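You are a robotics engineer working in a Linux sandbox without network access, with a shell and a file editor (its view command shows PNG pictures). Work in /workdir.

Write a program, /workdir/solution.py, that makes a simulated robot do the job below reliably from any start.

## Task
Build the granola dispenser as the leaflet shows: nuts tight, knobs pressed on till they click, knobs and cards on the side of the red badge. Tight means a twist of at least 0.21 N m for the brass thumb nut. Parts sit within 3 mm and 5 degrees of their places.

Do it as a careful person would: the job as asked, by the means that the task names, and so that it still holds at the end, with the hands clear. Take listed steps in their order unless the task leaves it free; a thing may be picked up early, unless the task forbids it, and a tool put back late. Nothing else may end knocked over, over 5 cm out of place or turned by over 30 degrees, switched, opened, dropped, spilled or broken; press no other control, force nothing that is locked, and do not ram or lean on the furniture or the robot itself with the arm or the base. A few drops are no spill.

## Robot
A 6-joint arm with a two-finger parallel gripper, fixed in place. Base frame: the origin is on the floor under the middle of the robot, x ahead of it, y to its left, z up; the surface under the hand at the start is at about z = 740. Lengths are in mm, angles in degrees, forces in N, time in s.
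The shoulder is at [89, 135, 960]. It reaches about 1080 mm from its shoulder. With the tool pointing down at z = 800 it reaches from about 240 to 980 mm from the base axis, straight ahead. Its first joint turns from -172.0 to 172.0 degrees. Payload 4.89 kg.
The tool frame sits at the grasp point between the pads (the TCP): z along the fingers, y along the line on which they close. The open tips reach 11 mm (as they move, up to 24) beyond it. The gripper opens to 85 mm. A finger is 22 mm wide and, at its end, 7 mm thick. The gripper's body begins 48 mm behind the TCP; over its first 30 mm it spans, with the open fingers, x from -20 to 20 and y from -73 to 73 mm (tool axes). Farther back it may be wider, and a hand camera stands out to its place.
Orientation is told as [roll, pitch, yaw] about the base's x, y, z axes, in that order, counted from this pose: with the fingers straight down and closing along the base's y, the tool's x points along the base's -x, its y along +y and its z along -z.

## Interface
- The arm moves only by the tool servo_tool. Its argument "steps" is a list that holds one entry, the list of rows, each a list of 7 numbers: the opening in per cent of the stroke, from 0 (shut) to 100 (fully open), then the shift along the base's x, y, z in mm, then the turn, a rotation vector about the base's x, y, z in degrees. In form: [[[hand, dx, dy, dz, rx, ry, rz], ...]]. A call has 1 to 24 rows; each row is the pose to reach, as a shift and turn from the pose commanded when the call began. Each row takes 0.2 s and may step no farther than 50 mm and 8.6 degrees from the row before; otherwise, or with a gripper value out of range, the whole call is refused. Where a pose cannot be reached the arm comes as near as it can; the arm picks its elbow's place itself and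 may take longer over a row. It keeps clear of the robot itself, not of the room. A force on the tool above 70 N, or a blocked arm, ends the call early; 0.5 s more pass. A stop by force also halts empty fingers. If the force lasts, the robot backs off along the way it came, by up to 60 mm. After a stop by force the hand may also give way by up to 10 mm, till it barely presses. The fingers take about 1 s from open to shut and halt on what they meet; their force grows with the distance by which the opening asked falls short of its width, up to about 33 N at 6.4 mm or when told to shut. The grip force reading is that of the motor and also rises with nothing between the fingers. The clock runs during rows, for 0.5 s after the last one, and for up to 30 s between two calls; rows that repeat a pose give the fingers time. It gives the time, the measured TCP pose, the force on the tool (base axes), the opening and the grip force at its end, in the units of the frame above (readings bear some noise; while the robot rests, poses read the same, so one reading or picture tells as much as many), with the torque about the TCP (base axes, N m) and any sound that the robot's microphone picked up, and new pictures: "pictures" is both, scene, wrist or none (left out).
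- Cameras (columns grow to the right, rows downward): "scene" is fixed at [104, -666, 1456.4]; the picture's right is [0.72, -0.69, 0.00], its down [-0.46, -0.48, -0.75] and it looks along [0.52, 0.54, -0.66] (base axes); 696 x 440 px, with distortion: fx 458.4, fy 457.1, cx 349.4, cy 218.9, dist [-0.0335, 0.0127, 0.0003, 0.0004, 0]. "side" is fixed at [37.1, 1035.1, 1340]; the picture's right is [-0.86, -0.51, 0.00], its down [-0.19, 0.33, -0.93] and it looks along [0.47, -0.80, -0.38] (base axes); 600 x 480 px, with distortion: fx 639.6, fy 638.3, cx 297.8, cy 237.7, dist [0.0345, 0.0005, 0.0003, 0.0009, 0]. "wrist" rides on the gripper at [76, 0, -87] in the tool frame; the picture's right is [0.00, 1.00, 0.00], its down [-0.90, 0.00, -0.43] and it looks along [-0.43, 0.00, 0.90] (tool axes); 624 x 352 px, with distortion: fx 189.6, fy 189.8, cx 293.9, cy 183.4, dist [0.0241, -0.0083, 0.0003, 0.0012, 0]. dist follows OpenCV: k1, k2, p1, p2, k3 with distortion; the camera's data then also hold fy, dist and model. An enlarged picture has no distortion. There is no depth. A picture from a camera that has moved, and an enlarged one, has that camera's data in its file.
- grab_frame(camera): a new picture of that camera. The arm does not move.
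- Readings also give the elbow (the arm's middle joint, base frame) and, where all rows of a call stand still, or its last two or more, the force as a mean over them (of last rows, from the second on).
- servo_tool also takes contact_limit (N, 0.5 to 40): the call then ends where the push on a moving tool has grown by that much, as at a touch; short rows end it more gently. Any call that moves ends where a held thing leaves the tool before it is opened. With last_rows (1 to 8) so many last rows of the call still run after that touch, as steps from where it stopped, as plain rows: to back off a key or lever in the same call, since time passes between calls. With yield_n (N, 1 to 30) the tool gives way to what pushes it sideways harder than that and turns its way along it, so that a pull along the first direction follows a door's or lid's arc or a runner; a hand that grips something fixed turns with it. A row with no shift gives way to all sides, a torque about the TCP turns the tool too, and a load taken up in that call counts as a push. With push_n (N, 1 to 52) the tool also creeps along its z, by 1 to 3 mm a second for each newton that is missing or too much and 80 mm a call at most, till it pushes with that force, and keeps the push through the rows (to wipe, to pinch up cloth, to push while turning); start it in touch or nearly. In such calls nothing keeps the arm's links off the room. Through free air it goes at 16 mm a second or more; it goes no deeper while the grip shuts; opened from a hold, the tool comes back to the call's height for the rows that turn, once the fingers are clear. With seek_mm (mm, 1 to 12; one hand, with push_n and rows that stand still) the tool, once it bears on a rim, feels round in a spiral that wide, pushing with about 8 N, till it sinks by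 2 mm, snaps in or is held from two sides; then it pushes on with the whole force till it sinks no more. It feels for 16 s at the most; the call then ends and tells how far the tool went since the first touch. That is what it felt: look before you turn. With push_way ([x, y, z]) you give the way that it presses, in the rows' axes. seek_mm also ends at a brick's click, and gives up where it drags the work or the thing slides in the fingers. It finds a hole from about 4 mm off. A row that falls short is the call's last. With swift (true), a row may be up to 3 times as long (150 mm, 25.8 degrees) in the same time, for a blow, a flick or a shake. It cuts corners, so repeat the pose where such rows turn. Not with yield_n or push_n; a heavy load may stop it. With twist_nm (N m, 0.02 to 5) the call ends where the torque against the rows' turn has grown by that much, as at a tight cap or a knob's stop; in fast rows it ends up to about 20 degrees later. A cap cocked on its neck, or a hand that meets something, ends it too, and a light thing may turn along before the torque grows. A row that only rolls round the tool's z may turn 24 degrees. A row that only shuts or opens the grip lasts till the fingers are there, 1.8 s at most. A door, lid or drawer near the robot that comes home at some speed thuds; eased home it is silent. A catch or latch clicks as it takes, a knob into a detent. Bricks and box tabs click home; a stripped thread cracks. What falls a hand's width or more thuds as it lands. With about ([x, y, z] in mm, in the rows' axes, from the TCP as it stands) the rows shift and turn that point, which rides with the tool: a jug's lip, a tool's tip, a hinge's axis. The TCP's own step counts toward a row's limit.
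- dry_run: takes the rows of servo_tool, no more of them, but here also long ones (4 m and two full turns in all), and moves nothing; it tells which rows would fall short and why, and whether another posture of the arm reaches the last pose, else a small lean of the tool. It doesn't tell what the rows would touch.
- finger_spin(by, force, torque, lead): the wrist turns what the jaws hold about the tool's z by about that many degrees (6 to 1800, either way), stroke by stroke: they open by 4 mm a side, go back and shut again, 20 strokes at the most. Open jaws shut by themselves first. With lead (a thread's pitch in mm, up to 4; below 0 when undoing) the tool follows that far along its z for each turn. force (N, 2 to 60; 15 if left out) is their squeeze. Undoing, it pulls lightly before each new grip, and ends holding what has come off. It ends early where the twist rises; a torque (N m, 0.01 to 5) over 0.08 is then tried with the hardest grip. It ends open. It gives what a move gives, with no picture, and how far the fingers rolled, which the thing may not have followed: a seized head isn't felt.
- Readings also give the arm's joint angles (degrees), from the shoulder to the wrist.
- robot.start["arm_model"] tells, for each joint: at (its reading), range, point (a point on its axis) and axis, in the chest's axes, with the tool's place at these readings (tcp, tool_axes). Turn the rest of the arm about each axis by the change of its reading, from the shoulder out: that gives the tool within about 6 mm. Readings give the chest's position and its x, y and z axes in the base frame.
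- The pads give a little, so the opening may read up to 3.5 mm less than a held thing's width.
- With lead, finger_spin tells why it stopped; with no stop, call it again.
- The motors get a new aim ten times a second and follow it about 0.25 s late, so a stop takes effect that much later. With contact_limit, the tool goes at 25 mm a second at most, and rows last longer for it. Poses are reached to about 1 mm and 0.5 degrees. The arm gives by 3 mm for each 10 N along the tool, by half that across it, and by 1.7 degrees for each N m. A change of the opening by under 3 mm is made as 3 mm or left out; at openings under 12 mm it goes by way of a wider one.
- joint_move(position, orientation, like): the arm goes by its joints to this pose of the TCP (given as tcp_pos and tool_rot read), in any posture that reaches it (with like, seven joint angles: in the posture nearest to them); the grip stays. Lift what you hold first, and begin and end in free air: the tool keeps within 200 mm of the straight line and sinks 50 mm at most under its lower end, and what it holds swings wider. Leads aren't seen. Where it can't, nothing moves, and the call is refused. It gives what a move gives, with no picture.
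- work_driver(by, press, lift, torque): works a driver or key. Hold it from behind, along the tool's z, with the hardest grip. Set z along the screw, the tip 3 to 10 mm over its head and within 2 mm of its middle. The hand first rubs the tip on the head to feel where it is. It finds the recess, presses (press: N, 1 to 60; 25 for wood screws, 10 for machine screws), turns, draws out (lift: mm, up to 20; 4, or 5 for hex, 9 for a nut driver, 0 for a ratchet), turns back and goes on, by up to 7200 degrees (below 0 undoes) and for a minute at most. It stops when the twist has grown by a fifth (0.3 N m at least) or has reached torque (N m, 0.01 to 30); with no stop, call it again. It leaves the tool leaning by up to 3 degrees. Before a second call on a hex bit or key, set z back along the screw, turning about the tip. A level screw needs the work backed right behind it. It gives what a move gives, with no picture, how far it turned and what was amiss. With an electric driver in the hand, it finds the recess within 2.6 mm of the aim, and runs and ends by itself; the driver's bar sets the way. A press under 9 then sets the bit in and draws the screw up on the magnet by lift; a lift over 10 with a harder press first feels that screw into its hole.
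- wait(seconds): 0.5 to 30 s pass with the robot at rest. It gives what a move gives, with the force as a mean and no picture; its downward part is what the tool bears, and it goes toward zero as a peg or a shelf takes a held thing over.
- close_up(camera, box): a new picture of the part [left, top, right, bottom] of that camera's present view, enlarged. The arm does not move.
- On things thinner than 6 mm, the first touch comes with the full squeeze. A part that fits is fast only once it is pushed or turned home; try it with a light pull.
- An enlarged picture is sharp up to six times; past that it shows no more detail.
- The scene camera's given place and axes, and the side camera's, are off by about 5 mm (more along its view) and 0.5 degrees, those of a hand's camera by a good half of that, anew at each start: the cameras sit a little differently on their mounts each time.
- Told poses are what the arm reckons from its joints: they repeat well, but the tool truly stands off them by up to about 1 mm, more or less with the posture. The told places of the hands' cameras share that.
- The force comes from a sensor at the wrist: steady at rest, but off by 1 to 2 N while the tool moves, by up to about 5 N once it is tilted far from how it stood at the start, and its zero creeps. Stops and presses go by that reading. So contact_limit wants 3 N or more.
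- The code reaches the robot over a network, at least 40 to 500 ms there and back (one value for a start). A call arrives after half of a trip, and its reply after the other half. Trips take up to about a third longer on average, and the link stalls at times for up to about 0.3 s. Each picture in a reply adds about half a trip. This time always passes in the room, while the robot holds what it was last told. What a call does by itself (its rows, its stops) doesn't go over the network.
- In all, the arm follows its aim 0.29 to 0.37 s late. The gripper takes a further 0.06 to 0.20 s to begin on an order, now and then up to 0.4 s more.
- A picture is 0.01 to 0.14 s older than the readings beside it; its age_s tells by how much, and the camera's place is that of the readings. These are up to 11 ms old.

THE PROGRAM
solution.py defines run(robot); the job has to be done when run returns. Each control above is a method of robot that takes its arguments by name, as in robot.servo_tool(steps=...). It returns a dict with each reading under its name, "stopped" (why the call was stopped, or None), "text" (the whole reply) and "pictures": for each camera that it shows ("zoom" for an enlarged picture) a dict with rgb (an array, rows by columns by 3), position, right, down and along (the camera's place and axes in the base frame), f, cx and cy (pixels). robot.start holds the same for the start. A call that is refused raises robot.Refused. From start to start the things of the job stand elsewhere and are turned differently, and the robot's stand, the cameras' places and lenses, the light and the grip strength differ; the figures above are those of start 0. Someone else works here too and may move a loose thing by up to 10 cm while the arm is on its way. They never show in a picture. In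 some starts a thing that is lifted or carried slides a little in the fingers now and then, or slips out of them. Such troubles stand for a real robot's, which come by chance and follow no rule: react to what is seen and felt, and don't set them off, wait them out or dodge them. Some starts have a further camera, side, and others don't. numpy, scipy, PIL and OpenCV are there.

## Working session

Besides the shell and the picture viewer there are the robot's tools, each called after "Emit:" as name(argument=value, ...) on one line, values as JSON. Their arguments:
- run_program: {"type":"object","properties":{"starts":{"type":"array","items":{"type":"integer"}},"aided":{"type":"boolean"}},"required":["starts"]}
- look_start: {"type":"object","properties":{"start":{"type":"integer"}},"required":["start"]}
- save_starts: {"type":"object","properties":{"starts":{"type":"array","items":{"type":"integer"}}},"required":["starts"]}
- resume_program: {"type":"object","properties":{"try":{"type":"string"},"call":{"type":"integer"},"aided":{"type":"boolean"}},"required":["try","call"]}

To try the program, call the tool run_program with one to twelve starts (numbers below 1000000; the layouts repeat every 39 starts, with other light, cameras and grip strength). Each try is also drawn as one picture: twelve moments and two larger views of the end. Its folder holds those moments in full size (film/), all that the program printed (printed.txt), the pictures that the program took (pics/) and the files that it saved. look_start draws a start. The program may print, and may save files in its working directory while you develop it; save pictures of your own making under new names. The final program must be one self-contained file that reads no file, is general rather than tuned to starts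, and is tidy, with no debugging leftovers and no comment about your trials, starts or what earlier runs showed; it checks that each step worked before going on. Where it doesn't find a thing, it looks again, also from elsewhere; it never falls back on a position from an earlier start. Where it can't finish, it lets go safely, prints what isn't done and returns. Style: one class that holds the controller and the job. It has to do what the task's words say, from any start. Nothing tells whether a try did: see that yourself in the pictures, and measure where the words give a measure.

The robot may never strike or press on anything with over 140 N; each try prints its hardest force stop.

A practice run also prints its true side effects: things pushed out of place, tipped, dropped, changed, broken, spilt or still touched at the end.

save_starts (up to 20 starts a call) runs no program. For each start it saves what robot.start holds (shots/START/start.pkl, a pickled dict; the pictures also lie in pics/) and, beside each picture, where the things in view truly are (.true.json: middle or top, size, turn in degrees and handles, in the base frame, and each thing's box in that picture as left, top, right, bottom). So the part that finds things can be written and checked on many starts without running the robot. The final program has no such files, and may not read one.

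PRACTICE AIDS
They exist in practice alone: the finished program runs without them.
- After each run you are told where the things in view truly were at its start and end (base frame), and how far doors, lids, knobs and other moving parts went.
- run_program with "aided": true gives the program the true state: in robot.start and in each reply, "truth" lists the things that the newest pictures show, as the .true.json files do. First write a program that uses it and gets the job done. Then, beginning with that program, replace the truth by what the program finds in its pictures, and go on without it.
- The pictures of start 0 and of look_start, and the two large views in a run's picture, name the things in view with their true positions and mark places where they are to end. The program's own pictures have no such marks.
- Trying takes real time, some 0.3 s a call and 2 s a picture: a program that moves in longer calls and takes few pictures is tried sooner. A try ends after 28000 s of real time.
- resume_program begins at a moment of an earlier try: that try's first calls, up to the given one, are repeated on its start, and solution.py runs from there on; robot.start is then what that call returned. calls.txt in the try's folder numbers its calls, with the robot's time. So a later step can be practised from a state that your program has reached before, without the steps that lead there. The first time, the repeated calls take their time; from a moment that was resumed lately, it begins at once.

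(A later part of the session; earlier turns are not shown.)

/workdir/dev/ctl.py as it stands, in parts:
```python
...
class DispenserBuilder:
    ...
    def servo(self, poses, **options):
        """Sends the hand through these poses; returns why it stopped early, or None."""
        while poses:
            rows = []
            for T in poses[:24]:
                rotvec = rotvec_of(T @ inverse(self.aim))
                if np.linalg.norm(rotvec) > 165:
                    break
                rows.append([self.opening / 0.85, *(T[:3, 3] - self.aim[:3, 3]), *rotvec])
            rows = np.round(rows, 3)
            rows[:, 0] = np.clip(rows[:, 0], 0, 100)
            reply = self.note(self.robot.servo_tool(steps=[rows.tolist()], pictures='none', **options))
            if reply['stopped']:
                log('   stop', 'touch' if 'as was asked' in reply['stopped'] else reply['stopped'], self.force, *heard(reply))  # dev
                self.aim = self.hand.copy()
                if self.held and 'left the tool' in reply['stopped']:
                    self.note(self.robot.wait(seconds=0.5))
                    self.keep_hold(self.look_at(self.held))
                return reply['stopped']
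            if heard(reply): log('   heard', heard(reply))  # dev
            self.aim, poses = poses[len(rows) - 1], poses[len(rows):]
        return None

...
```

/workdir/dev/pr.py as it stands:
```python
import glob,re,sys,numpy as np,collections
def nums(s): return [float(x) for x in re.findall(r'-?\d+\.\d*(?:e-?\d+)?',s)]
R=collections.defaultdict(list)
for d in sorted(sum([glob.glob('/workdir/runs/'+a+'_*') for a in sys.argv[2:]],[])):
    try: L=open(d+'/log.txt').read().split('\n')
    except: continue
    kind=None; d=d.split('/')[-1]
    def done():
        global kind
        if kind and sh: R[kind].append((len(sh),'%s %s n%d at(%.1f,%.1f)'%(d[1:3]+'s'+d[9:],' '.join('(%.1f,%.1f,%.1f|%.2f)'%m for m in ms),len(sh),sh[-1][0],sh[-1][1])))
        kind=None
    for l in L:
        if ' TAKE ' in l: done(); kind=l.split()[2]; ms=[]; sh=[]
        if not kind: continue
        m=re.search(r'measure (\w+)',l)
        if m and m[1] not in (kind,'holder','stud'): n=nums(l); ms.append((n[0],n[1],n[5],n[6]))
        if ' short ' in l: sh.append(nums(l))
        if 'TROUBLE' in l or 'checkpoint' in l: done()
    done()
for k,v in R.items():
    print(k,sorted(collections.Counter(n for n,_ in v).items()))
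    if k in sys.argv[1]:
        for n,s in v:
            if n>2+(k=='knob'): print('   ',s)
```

Emit:
run_program(starts=[56,48,41,85,91,94,97,84])

```text
start 56: the program ran to its end; ended at 1680 s after 702 calls; force stops 0; side effects: none; picture: runs/043_start56/film.png
truly, at the start (base frame, mm): crumb catcher middle [839.0, -73.0, 748.0], turned 95.0 degrees; wooden bridge middle [730.0, -109.0, 745.0], turned 89.0 degrees; dispenser chute middle [570.0, -427.0, 758.0], turned -78.0 degrees; wheel housing middle [723.0, -366.0, 770.0], turned -94.0 degrees; hopper seal middle [478.0, -535.0, 747.0], turned -94.0 degrees; clear hopper middle [547.0, -311.0, 792.0], turned 70.0 degrees; hopper lid middle [701.0, -464.0, 754.0], turned -172.0 degrees; paddle wheel middle [832.0, -292.0, 759.0], turned 76.0 degrees; orange granola card middle [838.0, 302.0, 771.0], turned 76.0 degrees; dispenser chute middle [711.0, 89.0, 758.0], turned 84.0 degrees; wheel housing middle [651.0, 212.0, 770.0], turned -41.0 degrees; hopper seal middle [712.0, 388.0, 747.0], turned -74.0 degrees; clear hopper middle [527.0, 114.0, 792.0], turned 96.0 degrees; hopper lid middle [458.0, 258.0, 754.0], turned -78.0 degrees; paddle wheel middle [811.0, 104.0, 759.0], turned 91.0 degrees; teal muesli card middle [795.0, 313.0, 771.0], turned 76.0 degrees
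truly, at the end (base frame, mm): crumb catcher middle [605.0, -100.0, 759.0], turned 90.0 degrees; wooden bridge middle [605.0, -100.0, 843.0], turned 90.0 degrees; dispenser chute middle [605.0, -48.0, 844.0], turned -180.0 degrees; wheel housing middle [605.0, -151.0, 885.0], turned -90.0 degrees; hopper seal middle [605.0, -152.0, 917.0], turned -91.0 degrees; clear hopper middle [609.0, -152.0, 964.0], turned 89.0 degrees; hopper lid middle [605.0, -153.0, 1023.0], turned 179.0 degrees; paddle wheel middle [618.0, -151.0, 888.0], turned 89.0 degrees; orange granola card middle [654.0, -153.0, 1014.0], turned 89.0 degrees; dispenser chute middle [605.0, -151.0, 844.0], turned 0.0 degrees; wheel housing middle [605.0, -49.0, 885.0], turned -90.0 degrees; hopper seal middle [605.0, -49.0, 917.0], turned -90.0 degrees; clear hopper middle [609.0, -49.0, 964.0], turned 90.0 degrees; hopper lid middle [605.0, -49.0, 1023.0], turned -90.0 degrees; paddle wheel middle [617.0, -48.0, 888.0], turned 91.0 degrees; teal muesli card middle [653.0, -49.0, 1014.0], turned 90.0 degrees
While fitting the chute: the chute slipped out of the fingers.
While fitting the chute: the chute slipped out of the fingers.
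The dispenser is built.

start 48: the program ran to its end; ended at 2061 s after 790 calls; force stops 0; side effects: none; picture: runs/043_start48/film.png
truly, at the start (base frame, mm): crumb catcher middle [598.0, -2.0, 748.0], turned -89.0 degrees; wooden bridge middle [711.0, -1.0, 745.0], turned -90.0 degrees; dispenser chute middle [743.0, 188.0, 758.0], turned 9.0 degrees; wheel housing middle [756.0, 309.0, 770.0], turned -91.0 degrees; hopper seal middle [679.0, 374.0, 747.0], turned -91.0 degrees; clear hopper middle [897.0, 240.0, 792.0], turned 35.0 degrees; hopper lid middle [880.0, 412.0, 754.0], turned 27.0 degrees; paddle wheel middle [644.0, 189.0, 759.0], turned -89.0 degrees; orange granola card middle [678.0, -297.0, 771.0], turned -95.0 degrees; dispenser chute middle [742.0, -528.0, 758.0], turned 168.0 degrees; wheel housing middle [747.0, -202.0, 770.0], turned -108.0 degrees; hopper seal middle [825.0, -317.0, 747.0], turned -91.0 degrees; clear hopper middle [875.0, -200.0, 792.0], turned -85.0 degrees; hopper lid middle [855.0, -416.0, 754.0], turned -82.0 degrees; paddle wheel middle [644.0, -212.0, 759.0], turned -75.0 degrees; teal muesli card middle [722.0, -301.0, 771.0], turned -95.0 degrees
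truly, at the end (base frame, mm): crumb catcher middle [845.0, -2.0, 759.0], turned -90.0 degrees; wooden bridge middle [845.0, 0.0, 843.0], turned -90.0 degrees; dispenser chute middle [846.0, 52.0, 844.0], turned -90.0 degrees; wheel housing middle [846.0, 52.0, 885.0], turned -90.0 degrees; hopper seal middle [847.0, 51.0, 917.0], turned -90.0 degrees; clear hopper middle [843.0, 51.0, 964.0], turned -90.0 degrees; hopper lid middle [847.0, 51.0, 1023.0], turned 0.0 degrees; paddle wheel middle [837.0, 52.0, 888.0], turned -90.0 degrees; orange granola card middle [798.0, 52.0, 1014.0], turned -89.0 degrees; dispenser chute middle [846.0, -52.0, 844.0], turned 90.0 degrees; wheel housing middle [846.0, -52.0, 885.0], turned -90.0 degrees; hopper seal middle [845.0, -52.0, 917.0], turned 180.0 degrees; clear hopper middle [841.0, -52.0, 964.0], turned -90.0 degrees; hopper lid middle [846.0, -52.0, 1023.0], turned -90.0 degrees; paddle wheel middle [836.0, -52.0, 888.0], turned -90.0 degrees; teal muesli card middle [795.0, -52.0, 1014.0], turned -90.0 degrees
The dispenser is built.

start 41: the program ran to its end; ended at 1706 s after 641 calls; force stops 0; side effects: none; picture: runs/043_start41/film.png
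truly, at the start (base frame, mm): crumb catcher middle [571.0, -143.0, 748.0], turned 88.0 degrees; wooden bridge middle [663.0, -124.0, 745.0], turned -87.0 degrees; dispenser chute middle [732.0, 137.0, 758.0], turned -109.0 degrees; wheel housing middle [685.0, 231.0, 770.0], turned -71.0 degrees; hopper seal middle [668.0, 322.0, 747.0], turned -153.0 degrees; clear hopper middle [863.0, 159.0, 792.0], turned -18.0 degrees; hopper lid middle [855.0, 315.0, 754.0], turned -42.0 degrees; paddle wheel middle [579.0, 68.0, 759.0], turned -110.0 degrees; orange granola card middle [544.0, -453.0, 771.0], turned -74.0 degrees; dispenser chute middle [959.0, -133.0, 758.0], turned -138.0 degrees; wheel housing middle [697.0, -315.0, 770.0], turned -68.0 degrees; hopper seal middle [709.0, -545.0, 747.0], turned -116.0 degrees; clear hopper middle [822.0, -315.0, 792.0], turned -90.0 degrees; hopper lid middle [1002.0, -398.0, 754.0], turned -1.0 degrees; paddle wheel middle [585.0, -305.0, 759.0], turned -83.0 degrees; teal muesli card middle [586.0, -441.0, 771.0], turned -74.0 degrees
truly, at the end (base frame, mm): crumb catcher middle [795.0, -100.0, 759.0], turned 90.0 degrees; wooden bridge middle [795.0, -100.0, 843.0], turned -90.0 degrees; dispenser chute middle [795.0, -49.0, 844.0], turned -180.0 degrees; wheel housing middle [794.0, -49.0, 885.0], turned -90.0 degrees; hopper seal middle [795.0, -49.0, 917.0], turned -180.0 degrees; clear hopper middle [790.0, -50.0, 964.0], turned -90.0 degrees; hopper lid middle [794.0, -50.0, 1023.0], turned -90.0 degrees; paddle wheel middle [785.0, -49.0, 888.0], turned -89.0 degrees; orange granola card middle [746.0, -50.0, 1014.0], turned -89.0 degrees; dispenser chute middle [796.0, -153.0, 844.0], turned 90.0 degrees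; wheel housing middle [796.0, -153.0, 885.0], turned -91.0 degrees; hopper seal middle [796.0, -154.0, 917.0], turned -91.0 degrees; clear hopper middle [792.0, -154.0, 964.0], turned -91.0 degrees; hopper lid middle [796.0, -155.0, 1023.0], turned -1.0 degrees; paddle wheel middle [784.0, -153.0, 888.0], turned -90.0 degrees; teal muesli card middle [748.0, -155.0, 1014.0], turned -90.0 degrees
While fitting the knob: the knob could not be picked up.
The dispenser is built.

start 85: the program ran to its end; ended at 1582 s after 632 calls; force stops 0; side effects: gd knob0 on the floor; picture: runs/043_start85/film.png
truly, at the start (base frame, mm): crumb catcher middle [567.0, -22.0, 748.0], turned -88.0 degrees; wooden bridge middle [665.0, -50.0, 745.0], turned -90.0 degrees; dispenser chute middle [732.0, 137.0, 758.0], turned -86.0 degrees; wheel housing middle [670.0, 254.0, 770.0], turned 92.0 degrees; hopper seal middle [644.0, 361.0, 747.0], turned -77.0 degrees; clear hopper middle [844.0, 174.0, 792.0], turned 19.0 degrees; hopper lid middle [823.0, 347.0, 754.0], turned -164.0 degrees; paddle wheel middle [568.0, 142.0, 759.0], turned -69.0 degrees; orange granola card middle [546.0, -405.0, 771.0], turned -109.0 degrees; dispenser chute middle [708.0, -236.0, 758.0], turned -105.0 degrees; wheel housing middle [1034.0, -310.0, 770.0], turned 174.0 degrees; hopper seal middle [572.0, -533.0, 747.0], turned 6.0 degrees; clear hopper middle [824.0, -279.0, 792.0], turned -91.0 degrees; hopper lid middle [770.0, -426.0, 754.0], turned -46.0 degrees; paddle wheel middle [603.0, -232.0, 759.0], turned -97.0 degrees; teal muesli card middle [588.0, -419.0, 771.0], turned -109.0 degrees
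truly, at the end (base frame, mm): crumb catcher middle [794.0, -50.0, 759.0], turned -90.0 degrees; wooden bridge middle [795.0, -51.0, 843.0], turned -90.0 degrees; dispenser chute middle [794.0, 1.0, 844.0], turned 180.0 degrees; wheel housing middle [794.0, 0.0, 885.0], turned 89.0 degrees; hopper seal middle [644.0, 361.0, 747.0], turned -77.0 degrees; clear hopper middle [844.0, 174.0, 792.0], turned 19.0 degrees; hopper lid middle [823.0, 347.0, 754.0], turned -164.0 degrees; paddle wheel middle [782.0, -1.0, 888.0], turned -91.0 degrees; orange granola card middle [546.0, -405.0, 771.0], turned -109.0 degrees; dispenser chute middle [795.0, -104.0, 844.0], turned 180.0 degrees; wheel housing middle [794.0, -104.0, 885.0], turned 90.0 degrees; hopper seal middle [572.0, -533.0, 747.0], turned 6.0 degrees; clear hopper middle [824.0, -279.0, 792.0], turned -91.0 degrees; hopper lid middle [770.0, -426.0, 754.0], turned -46.0 degrees; paddle wheel middle [784.0, -104.0, 888.0], turned -89.0 degrees; teal muesli card middle [588.0, -419.0, 771.0], turned -109.0 degrees
While fitting the chute: the chute slipped out of the fingers.
While fitting the knob: the knob slipped out of the fingers.
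Stopped: the knob is not to be found.
Not done: left knob, right knob, left seal, right seal, left hopper, right hopper, left card, right card, left lid, right lid.

start 91: the program ran to its end; ended at 2110 s after 883 calls; force stops 0; side effects: none; picture: runs/043_start91/film.png
truly, at the start (base frame, mm): crumb catcher middle [549.0, -14.0, 748.0], turned -90.0 degrees; wooden bridge middle [666.0, -22.0, 745.0], turned -87.0 degrees; dispenser chute middle [705.0, 195.0, 758.0], turned -95.0 degrees; wheel housing middle [849.0, 432.0, 770.0], turned 180.0 degrees; hopper seal middle [584.0, 371.0, 747.0], turned 147.0 degrees; clear hopper middle [819.0, 230.0, 792.0], turned -93.0 degrees; hopper lid middle [829.0, 340.0, 754.0], turned -88.0 degrees; paddle wheel middle [597.0, 212.0, 759.0], turned -116.0 degrees; orange granola card middle [565.0, -390.0, 771.0], turned -111.0 degrees; dispenser chute middle [716.0, -199.0, 758.0], turned -85.0 degrees; wheel housing middle [595.0, -283.0, 770.0], turned 175.0 degrees; hopper seal middle [784.0, -456.0, 747.0], turned 4.0 degrees; clear hopper middle [701.0, -299.0, 792.0], turned -90.0 degrees; hopper lid middle [919.0, -444.0, 754.0], turned -25.0 degrees; paddle wheel middle [613.0, -193.0, 759.0], turned -86.0 degrees; teal muesli card middle [606.0, -405.0, 771.0], turned -111.0 degrees
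truly, at the end (base frame, mm): crumb catcher middle [795.0, 0.0, 759.0], turned -91.0 degrees; wooden bridge middle [796.0, 0.0, 843.0], turned -90.0 degrees; dispenser chute middle [795.0, 51.0, 844.0], turned 180.0 degrees; wheel housing middle [795.0, 50.0, 885.0], turned 90.0 degrees; hopper seal middle [795.0, 50.0, 917.0], turned 89.0 degrees; clear hopper middle [791.0, 50.0, 964.0], turned -91.0 degrees; hopper lid middle [796.0, 49.0, 1023.0], turned -91.0 degrees; paddle wheel middle [783.0, 51.0, 888.0], turned -90.0 degrees; orange granola card middle [746.0, 49.0, 1014.0], turned -90.0 degrees; dispenser chute middle [795.0, -52.0, 844.0], turned -90.0 degrees; wheel housing middle [795.0, -52.0, 885.0], turned 90.0 degrees; hopper seal middle [795.0, -52.0, 917.0], turned 1.0 degrees; clear hopper middle [791.0, -52.0, 964.0], turned -90.0 degrees; hopper lid middle [795.0, -52.0, 1023.0], turned 0.0 degrees; paddle wheel middle [785.0, -52.0, 888.0], turned -89.0 degrees; teal muesli card middle [747.0, -53.0, 1014.0], turned -90.0 degrees
While fitting the bridge: the bridge could not be picked up.
While fitting the wheel: the wheel does not go in.
While fitting the lid: the lid slipped out of the fingers.
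While fitting the lid: the lid slipped out of the fingers.
The dispenser is built.

start 94: the program ran to its end; ended at 1669 s after 699 calls; force stops 0; side effects: none; picture: runs/043_start94/film.png
truly, at the start (base frame, mm): crumb catcher middle [661.0, -71.0, 748.0], turned -86.0 degrees; wooden bridge middle [778.0, -31.0, 745.0], turned -91.0 degrees; dispenser chute middle [807.0, 157.0, 758.0], turned 168.0 degrees; wheel housing middle [696.0, 226.0, 770.0], turned -37.0 degrees; hopper seal middle [790.0, 350.0, 747.0], turned -97.0 degrees; clear hopper middle [956.0, 158.0, 792.0], turned -82.0 degrees; hopper lid middle [929.0, 310.0, 754.0], turned -7.0 degrees; paddle wheel middle [679.0, 123.0, 759.0], turned -91.0 degrees; orange granola card middle [663.0, -458.0, 771.0], turned -91.0 degrees; dispenser chute middle [772.0, -236.0, 758.0], turned -80.0 degrees; wheel housing middle [810.0, -424.0, 770.0], turned 169.0 degrees; hopper seal middle [876.0, -580.0, 747.0], turned -173.0 degrees; clear hopper middle [903.0, -297.0, 792.0], turned -178.0 degrees; hopper lid middle [1031.0, -414.0, 754.0], turned 145.0 degrees; paddle wheel middle [677.0, -268.0, 759.0], turned -90.0 degrees; teal muesli card middle [707.0, -459.0, 771.0], turned -91.0 degrees
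truly, at the end (base frame, mm): crumb catcher middle [896.0, -50.0, 759.0], turned -90.0 degrees; wooden bridge middle [895.0, -50.0, 843.0], turned -90.0 degrees; dispenser chute middle [896.0, 2.0, 844.0], turned 90.0 degrees; wheel housing middle [896.0, 2.0, 885.0], turned -90.0 degrees; hopper seal middle [897.0, 2.0, 917.0], turned -90.0 degrees; clear hopper middle [893.0, 2.0, 964.0], turned -90.0 degrees; hopper lid middle [897.0, 2.0, 1023.0], turned 0.0 degrees; paddle wheel middle [887.0, 2.0, 888.0], turned -90.0 degrees; orange granola card middle [849.0, 3.0, 1014.0], turned -90.0 degrees; dispenser chute middle [896.0, -101.0, 844.0], turned -180.0 degrees; wheel housing middle [897.0, -101.0, 885.0], turned 90.0 degrees; hopper seal middle [897.0, -102.0, 917.0], turned -90.0 degrees; clear hopper middle [894.0, -102.0, 964.0], turned -90.0 degrees; hopper lid middle [897.0, -102.0, 1023.0], turned 180.0 degrees; paddle wheel middle [886.0, -101.0, 888.0], turned -91.0 degrees; teal muesli card middle [847.0, -101.0, 1014.0], turned -90.0 degrees
While fitting the knob: the knob could not be picked up.
While fitting the seal: the seal is not seen in its place.
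The dispenser is built.

start 97: the program ran to its end; ended at 1771 s after 696 calls; force stops 0; side effects: none; picture: runs/043_start97/film.png
truly, at the start (base frame, mm): crumb catcher middle [898.0, -101.0, 748.0], turned 93.0 degrees; wooden bridge middle [769.0, -148.0, 745.0], turned 90.0 degrees; dispenser chute middle [761.0, -441.0, 758.0], turned -158.0 degrees; wheel housing middle [784.0, -589.0, 770.0], turned 166.0 degrees; hopper seal middle [634.0, -595.0, 747.0], turned -16.0 degrees; clear hopper middle [626.0, -382.0, 792.0], turned 92.0 degrees; hopper lid middle [628.0, -493.0, 754.0], turned 89.0 degrees; paddle wheel middle [876.0, -286.0, 759.0], turned 112.0 degrees; orange granola card middle [905.0, 270.0, 771.0], turned 85.0 degrees; dispenser chute middle [691.0, 36.0, 758.0], turned 96.0 degrees; wheel housing middle [822.0, 114.0, 770.0], turned 104.0 degrees; hopper seal middle [654.0, 307.0, 747.0], turned -40.0 degrees; clear hopper middle [518.0, 81.0, 792.0], turned -81.0 degrees; hopper lid middle [678.0, 169.0, 754.0], turned -105.0 degrees; paddle wheel middle [851.0, 40.0, 759.0], turned 90.0 degrees; teal muesli card middle [861.0, 274.0, 771.0], turned 85.0 degrees
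truly, at the end (base frame, mm): crumb catcher middle [656.0, -150.0, 759.0], turned 90.0 degrees; wooden bridge middle [655.0, -149.0, 843.0], turned 90.0 degrees; dispenser chute middle [655.0, -201.0, 844.0], turned -180.0 degrees; wheel housing middle [655.0, -201.0, 885.0], turned 90.0 degrees; hopper seal middle [656.0, -201.0, 917.0], turned 90.0 degrees; clear hopper middle [660.0, -201.0, 964.0], turned 90.0 degrees; hopper lid middle [656.0, -200.0, 1023.0], turned 90.0 degrees; paddle wheel middle [668.0, -201.0, 888.0], turned 89.0 degrees; orange granola card middle [704.0, -200.0, 1014.0], turned 90.0 degrees; dispenser chute middle [655.0, -97.0, 844.0], turned -90.0 degrees; wheel housing middle [655.0, -97.0, 885.0], turned 90.0 degrees; hopper seal middle [655.0, -97.0, 917.0], turned -89.0 degrees; clear hopper middle [659.0, -97.0, 964.0], turned 90.0 degrees; hopper lid middle [655.0, -97.0, 1023.0], turned -90.0 degrees; paddle wheel middle [668.0, -97.0, 888.0], turned 90.0 degrees; teal muesli card middle [703.0, -97.0, 1014.0], turned 90.0 degrees
While fitting the lid: the lid could not be picked up.
The dispenser is built.

start 84: the program ran to its end; ended at 1496 s after 632 calls; force stops 0; side effects: none; picture: runs/043_start84/film.png
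truly, at the start (base frame, mm): crumb catcher middle [562.0, -71.0, 748.0], turned -91.0 degrees; wooden bridge middle [658.0, -29.0, 745.0], turned -94.0 degrees; dispenser chute middle [916.0, -121.0, 758.0], turned -109.0 degrees; wheel housing middle [704.0, 170.0, 770.0], turned -69.0 degrees; hopper seal middle [587.0, 302.0, 747.0], turned -173.0 degrees; clear hopper middle [811.0, 188.0, 792.0], turned 86.0 degrees; hopper lid middle [836.0, 359.0, 754.0], turned 21.0 degrees; paddle wheel middle [597.0, 145.0, 759.0], turned -98.0 degrees; orange granola card middle [592.0, -426.0, 771.0], turned -54.0 degrees; dispenser chute middle [764.0, -254.0, 758.0], turned 13.0 degrees; wheel housing middle [589.0, -542.0, 770.0], turned 63.0 degrees; hopper seal middle [717.0, -514.0, 747.0], turned 69.0 degrees; clear hopper middle [886.0, -276.0, 792.0], turned -95.0 degrees; hopper lid middle [902.0, -481.0, 754.0], turned -56.0 degrees; paddle wheel middle [610.0, -232.0, 759.0], turned -102.0 degrees; teal muesli card middle [628.0, -400.0, 771.0], turned -54.0 degrees
truly, at the end (base frame, mm): crumb catcher middle [796.0, -50.0, 759.0], turned -90.0 degrees; wooden bridge middle [796.0, -49.0, 843.0], turned -90.0 degrees; dispenser chute middle [796.0, 3.0, 844.0], turned 180.0 degrees; wheel housing middle [795.0, 3.0, 885.0], turned -90.0 degrees; hopper seal middle [795.0, 3.0, 917.0], turned -180.0 degrees; clear hopper middle [791.0, 3.0, 964.0], turned -90.0 degrees; hopper lid middle [795.0, 2.0, 1023.0], turned 0.0 degrees; paddle wheel middle [785.0, 3.0, 888.0], turned -90.0 degrees; orange granola card middle [747.0, 2.0, 1014.0], turned -90.0 degrees; dispenser chute middle [796.0, -102.0, 844.0], turned -91.0 degrees; wheel housing middle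 [795.0, -103.0, 885.0], turned 89.0 degrees; hopper seal middle [795.0, -102.0, 917.0], turned 89.0 degrees; clear hopper middle [791.0, -102.0, 964.0], turned -91.0 degrees; hopper lid middle [795.0, -102.0, 1023.0], turned -1.0 degrees; paddle wheel middle [786.0, -102.0, 888.0], turned -90.0 degrees; teal muesli card middle [747.0, -101.0, 1014.0], turned -91.0 degrees
While fitting the lid: the lid could not be picked up.
The dispenser is built.
```

```bash
cd /workdir/dev; python3 pr.py card,lid,knob,hopper,wheel,seal 043; c() { grep -v "stop touch\|sighting" | sed 's/  */ /g; s/\[ /[/g; s/ \]/]/g' | cut -c1-110; }; echo 85; awk '/checkpoint knob -1/{f=1} /look for/{f=0} f' /workdir/runs/043_start85/log.txt | c | tail -8; N=$(grep "knob slipped" /workdir/runs/043_start85/log.txt | awk '{print $1}'); awk -v n=$N '$1>n-8 && $1<=n' /workdir/runs/043_start85/trace.txt | sed 's/servo_tool//; s/  */ /g' | cut -c1-190; echo 94; awk '/checkpoint seal/{f=1} /checkpoint hopper/{f=0} f' /workdir/runs/043_start94/log.txt | c | grep "short\|measure h\|TAKE\|TROU\|measure seal" | awk '/TAKE/{n=0} /measure seal/{n++; if(n<4)next} {print}'
```

```text
catcher [(1, 7), (2, 1)]
bridge [(1, 7), (5, 1)]
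nut [(1, 16)]
chute [(1, 16)]
housing [(1, 16)]
wheel [(1, 15), (3, 1), (42, 1)]
    43s84  n3 at(1.2,1.4)
    43s91  n42 at(0.8,-1.3)
knob [(1, 14)]
seal [(1, 13), (2, 2)]
hopper [(1, 13), (3, 1)]
    43s91 (1.3,-0.3,0.4|0.57) n3 at(0.0,0.8)
card [(1, 13), (2, 1)]
lid [(1, 13), (9, 1)]
    43s94  n9 at(-0.2,0.1)
85
 356 measure knob moved [-0.74 1.19 0.] r[0. 0. 0.] 0.87 #94
 359 measure knob moved [0.18 0.27 0.] r[0. 0. 0.] 0.87 #95
 362 grip 33.6 43.6 [1.4 1.8 -1.4]
 363 measure knob moved [-0.24 -0.29 0.] r[0. 0. 0.] 0.84 #96
 363 grasp off plan [-0.09 -0.38 0.13] r[-0.13 -0.13 -0.19]
 363 in hand [0.08 -0.01 0.78] r[-0. 0.27 -0.] 0.86 #97
 366 stop stopped in row 7: the held thing left the tool; the commanded pose is now the measured one [1.1 1.9 
 369 TROUBLE the knob slipped out of the fingers
362 {} 1x[0. 0. 0. 0. 0. 0. 0.] -> [722.4, 382.3, 765.3] [-0.2, 45.0, 89.7] F[1.4, 1.8, -1.4] M[-0.29, 0.13, -0.04] w33.6 []
364 {'contact_limit': 15} 6x[ 0. 0. 0. 12. 0. 0. 0.] -> [722.5, 382.7, 776.9] [-0.2, 44.9, 89.7] F[0.6, 1.4, -2.9] M[-0.44, 0.06, -0.01] w33.6 []
365 {} 6x[ 0. 0. 0. 30. 0. 0. 0.] -> [722.0, 382.6, 807.2] [-0.2, 45.0, 89.7] F[0.7, 1.2, -2.3] M[-0.33, 0.08, 0.01] w33.6 []
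366 {} 24x[ 0. -30.11 -296.37 100. 50.19 -61.58 -49.6 ] -> [722.1, 381.0, 907.2] [-0.9, 44.6, 89.3] F[1.1, 1.9, -2.3] M[-0.41, 0.13, -0.05] w0.0 stopped in row 7: the held thing left the too
367 wait {'seconds': 0.5} -> [722.1, 381.0, 907.2] [-0.9, 44.7, 89.3] F[1.5, 1.9, -2.6] M[-0.43, 0.17, -0.09] w0.0 []
369 {} 1x[0. 0. 0. 0. 0. 0. 0.] -> [722.1, 381.0, 907.2] [-0.9, 44.7, 89.3] F[1.3, 1.7, -2.3] M[-0.39, 0.15, -0.07] w0.0 []
94
 406 measure housing moved [0. -0.34 0.] r[0. 0. -0.12] 0.48 #122
 406 TAKE seal [791.11 351.63 739.55] r[0. 0. 83.38] lean 0 -> 0 to tilt 0 [896.32 3.65] cost 0.6 width 58 t 1
 424 short [0.02 -0.61 -0.02] [-0.8 -0. 0.6]
 428 measure seal moved [0.1 1.01 0.] r[0. 0. 0.17] 0.85 #129
 434 measure housing moved [0.3 0.45 0.] r[0. 0. 0.04] 0.49 #130
 434 TAKE seal [877.23 -579.87 739.55] r[0. 0. 6.35] lean 45 -> 45 to tilt 0 [897.6 -100.27] cost 26.1 width 5
 453 short [-0.25 0.22 1.85] [-0.9 0.6 -0.4]
 457 measure seal moved [-1.27 0.49 0.] r[0. 0. -0.28] 0.43 #137
 457 TROUBLE the seal is not seen in its place
 483 measure housing moved [-3.22 -0.62 0.] r[0. 0. 0.43] 0.39 #139
 483 TAKE seal [893.77 -100.8 913.36] r[5.63 5.56 91.6] lean 8 -> 15 to tilt 0 [897.6 -100.27] cost 8.2 width 
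 503 short [-0.3 0.4 1.28] [-0.3 0.1 0.1]
 507 measure seal moved [0.36 0.91 0.] r[0. 0. -0.23] 0.81 #147
```

```bash
cd /workdir/dev; c() { grep -v "stop touch\|sighting" | sed 's/  */ /g; s/\[ /[/g; s/ \]/]/g' | cut -c1-110; }; awk '/checkpoint wheel/{f=1} /checkpoint knob/{f=0} f' /workdir/runs/043_start91/log.txt | c | awk '/short/{n++; if(n>6&&n%4)next} {print}' | head -50
```

```text
 285 checkpoint wheel -1
 291 measure housing moved [-0.01 -0.91 0.] r[0. 0. -0.17] 0.55 #81
 291 TAKE wheel [607.26 206.48 739.22] r[-0. -0. -115.92] lean 0 -> 0 to tilt 0 [794.91 52.04] cost 9.0 width 
 294 measure wheel moved [-0.98 -0.72 0.] r[0. 0. 0.22] 0.68 #82
 297 measure wheel moved [-0.33 -0.03 0.] r[0. 0. 0.18] 0.69 #83
 300 grip 16.0 43.5 [-0.3 -0.8 1.5]
 301 measure wheel moved [-0.47 0.29 0.] r[0. 0. -1.23] 0.56 #84
 301 grasp off plan [-0.27 -1.66 -0.02] r[-0.06 0.02 1.4]
 301 in hand [-1.71 -0.05 1.76] r[-0. -1.78 0.55] 0.65 #85
 305 in hand [-0.59 -0.24 0.6] r[0. -0.52 0.21] 0.59 #86
 308 in hand [-0.33 -0.06 0.46] r[0. -0.02 0.3] 0.6 #87
 310 short [0.33 0.34 1.64] [0.3 -0.6 0.9]
 314 measure wheel moved [-0.16 0.99 0.] r[0. 0. 0.] 0.6 #88
 314 checkpoint wheel 1
 320 measure housing moved [0.1 -0.89 0.] r[0. 0. 0.11] 0.54 #89
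 320 TAKE wheel [623.88 -193.02 739.22] r[0. 0. -85.25] lean 0 -> 0 to tilt 0 [795.18 -51.33] cost 9.2 width 1
 323 measure wheel moved [-1.56 -0.44 0.] r[0. 0. 0.04] 0.69 #90
 326 measure wheel moved [-0.31 -0.05 0.] r[0. 0. 0.08] 0.7 #91
 329 grip 16.0 43.9 [0.3 -1.4 1.1]
 330 measure wheel moved [-0.71 0.3 0.] r[0. 0. -1.45] 0.55 #92
 330 grasp off plan [-0.46 -1.79 0.08] r[-0.06 -0.21 1.43]
 330 in hand [2.01 -0.31 -2.01] r[-0. 0. 0.93] 0.56 #93
 334 in hand [-3.38 -0.07 3.03] r[-0.01 -2.08 -0.03] 0.57 #94
 337 in hand [-0.2 0.19 0.46] r[-0. 0.13 -0.51] 0.56 #95
 339 short [0.13 0.06 35.85] [0.2 -0.2 -0.1]
 342 short [1.12 0.21 36.12] [-0.2 0.2 0.4]
 345 short [0.49 0.83 35.12] [-0.7 -0.7 0.2]
 348 short [-0.7 0.4 34.63] [0.3 0.6 1.4]
 351 short [-1.56 0.31 5.23] [0.4 -0.7 1.9]
 357 short [0.44 -0.98 4.97] [0.1 -0.2 0.6]
 361 in hand [0.76 0.34 -0.65] r[-0. 1.17 -0.64] 0.47 #96
 361 in hand [-12.92 0. 18.72] r[0. 8.67 -0.] 0.58 #97
 361 in hand [0.17 -0.23 -0.15] r[0. -0.11 -0.76] 0.54 #98
 364 in hand [2.91 0.15 -0.92] r[0.02 -2.84 1.7] 0.59 #99
 372 short [0.15 -1.7 57.45] [1.2 -1.1 -6.8]
 382 short [3.43 -1.67 56.91] [2.4 -0. -7.9]
 392 short [1.29 3.52 57.59] [-0.29 6.1 -10.6]
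 402 short [-3.59 2.78 57.82] [-3.6 -0.3 -10.2]
 412 short [-2.75 -1.94 57.08] [1.7 -2.1 -8.9]
 422 short [-0.42 -4.82 56.82] [1.5 -1.3 -6.9]
 432 short [1.72 -1.25 57.14] [1.6 3.3 -8.2]
 437 in hand [1.44 0.06 1.57] r[0.02 -5.25 0.21] 0.52 #100
 437 in hand [3.59 0. 7.64] r[-0. -23.03 0.] 0.43 #101
 437 in hand [-0.9 0.48 1.61] r[0.01 0.68 -1.79] 0.61 #102
 440 in hand [2.5 0.17 -0.46] r[0. -4.27 1.61] 0.43 #103
 440 in hand [-15.44 -0. -19.45] r[-0. 13.72 0.] 0.42 #104
 440 in hand [-0.43 -0.71 0.47] r[-0. 0.31 -1.71] 0.44 #105
 440 in hand [-7.34 0.26 -20.57] r[0. -0. -3.09] 0.42 #106
 440 in hand [0.44 -0.63 -0.35] r[-0. -2.37 0.49] 0.51 #107
 451 short [-0.22 1.18 45.51] [-0.2 -0.1 0.3]
```

```bash
cd /workdir; ls dev; wc -l dev/{geo,parts,body,find,ctl,job,dbg}.py solution.py; cat dev/mk.sh; cat dev/build.py
```

```text
C0.pkl
DROP_
EXP_drop.py
EXP_flip.py
MODE
an.py
body.py
build.py
calib0.py
chk.py
col.pkl
col.py
ctl.py
dbg.py
det.py
dims.py
draw.py
e1.py
e2.py
e3.py
e4.py
fall.py
feas.py
find.py
found.pkl
ft.py
ft2.py
ft3.py
ft4.py
geo.py
hf.py
job.py
kn.py
leaf.py
leaf2.py
lf.py
lf2.py
lg.sh
lg2.sh
load.py
mc.py
mk.sh
models.py
mont.py
parts.py
plan.py
pr.py
rect.py
sd.py
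sh2.py
showsave.py
sub.py
sv.py
t1.py
t10.py
t11.py
t12.py
t13.py
t14.py
t2.py
t20.py
t21.py
t22.py
t3.py
t4.py
t5.py
t6.py
t7.py
t8.py
t9.py
tri.py
truth.py
world.pkl
   359 dev/geo.py
   200 dev/parts.py
   215 dev/body.py
   310 dev/find.py
   252 dev/ctl.py
   539 dev/job.py
    62 dev/dbg.py
  1936 solution.py
  3873 total
cd /workdir/dev; python3 build.py geo.py parts.py body.py find.py ctl.py job.py dbg.py
import sys,re
out=''
for f in sys.argv[1:]:
    s=open('/workdir/dev/'+f).read()
    s=re.sub(r'^from (geo|parts|body|ctl|find|job) import \*\n+','',s,flags=re.M)
    out+=('\n' if s.startswith('    ') else '\n\n' if out else '')+s
open('/workdir/solution.py','w').write(out)
compile(out,'s','exec')
```

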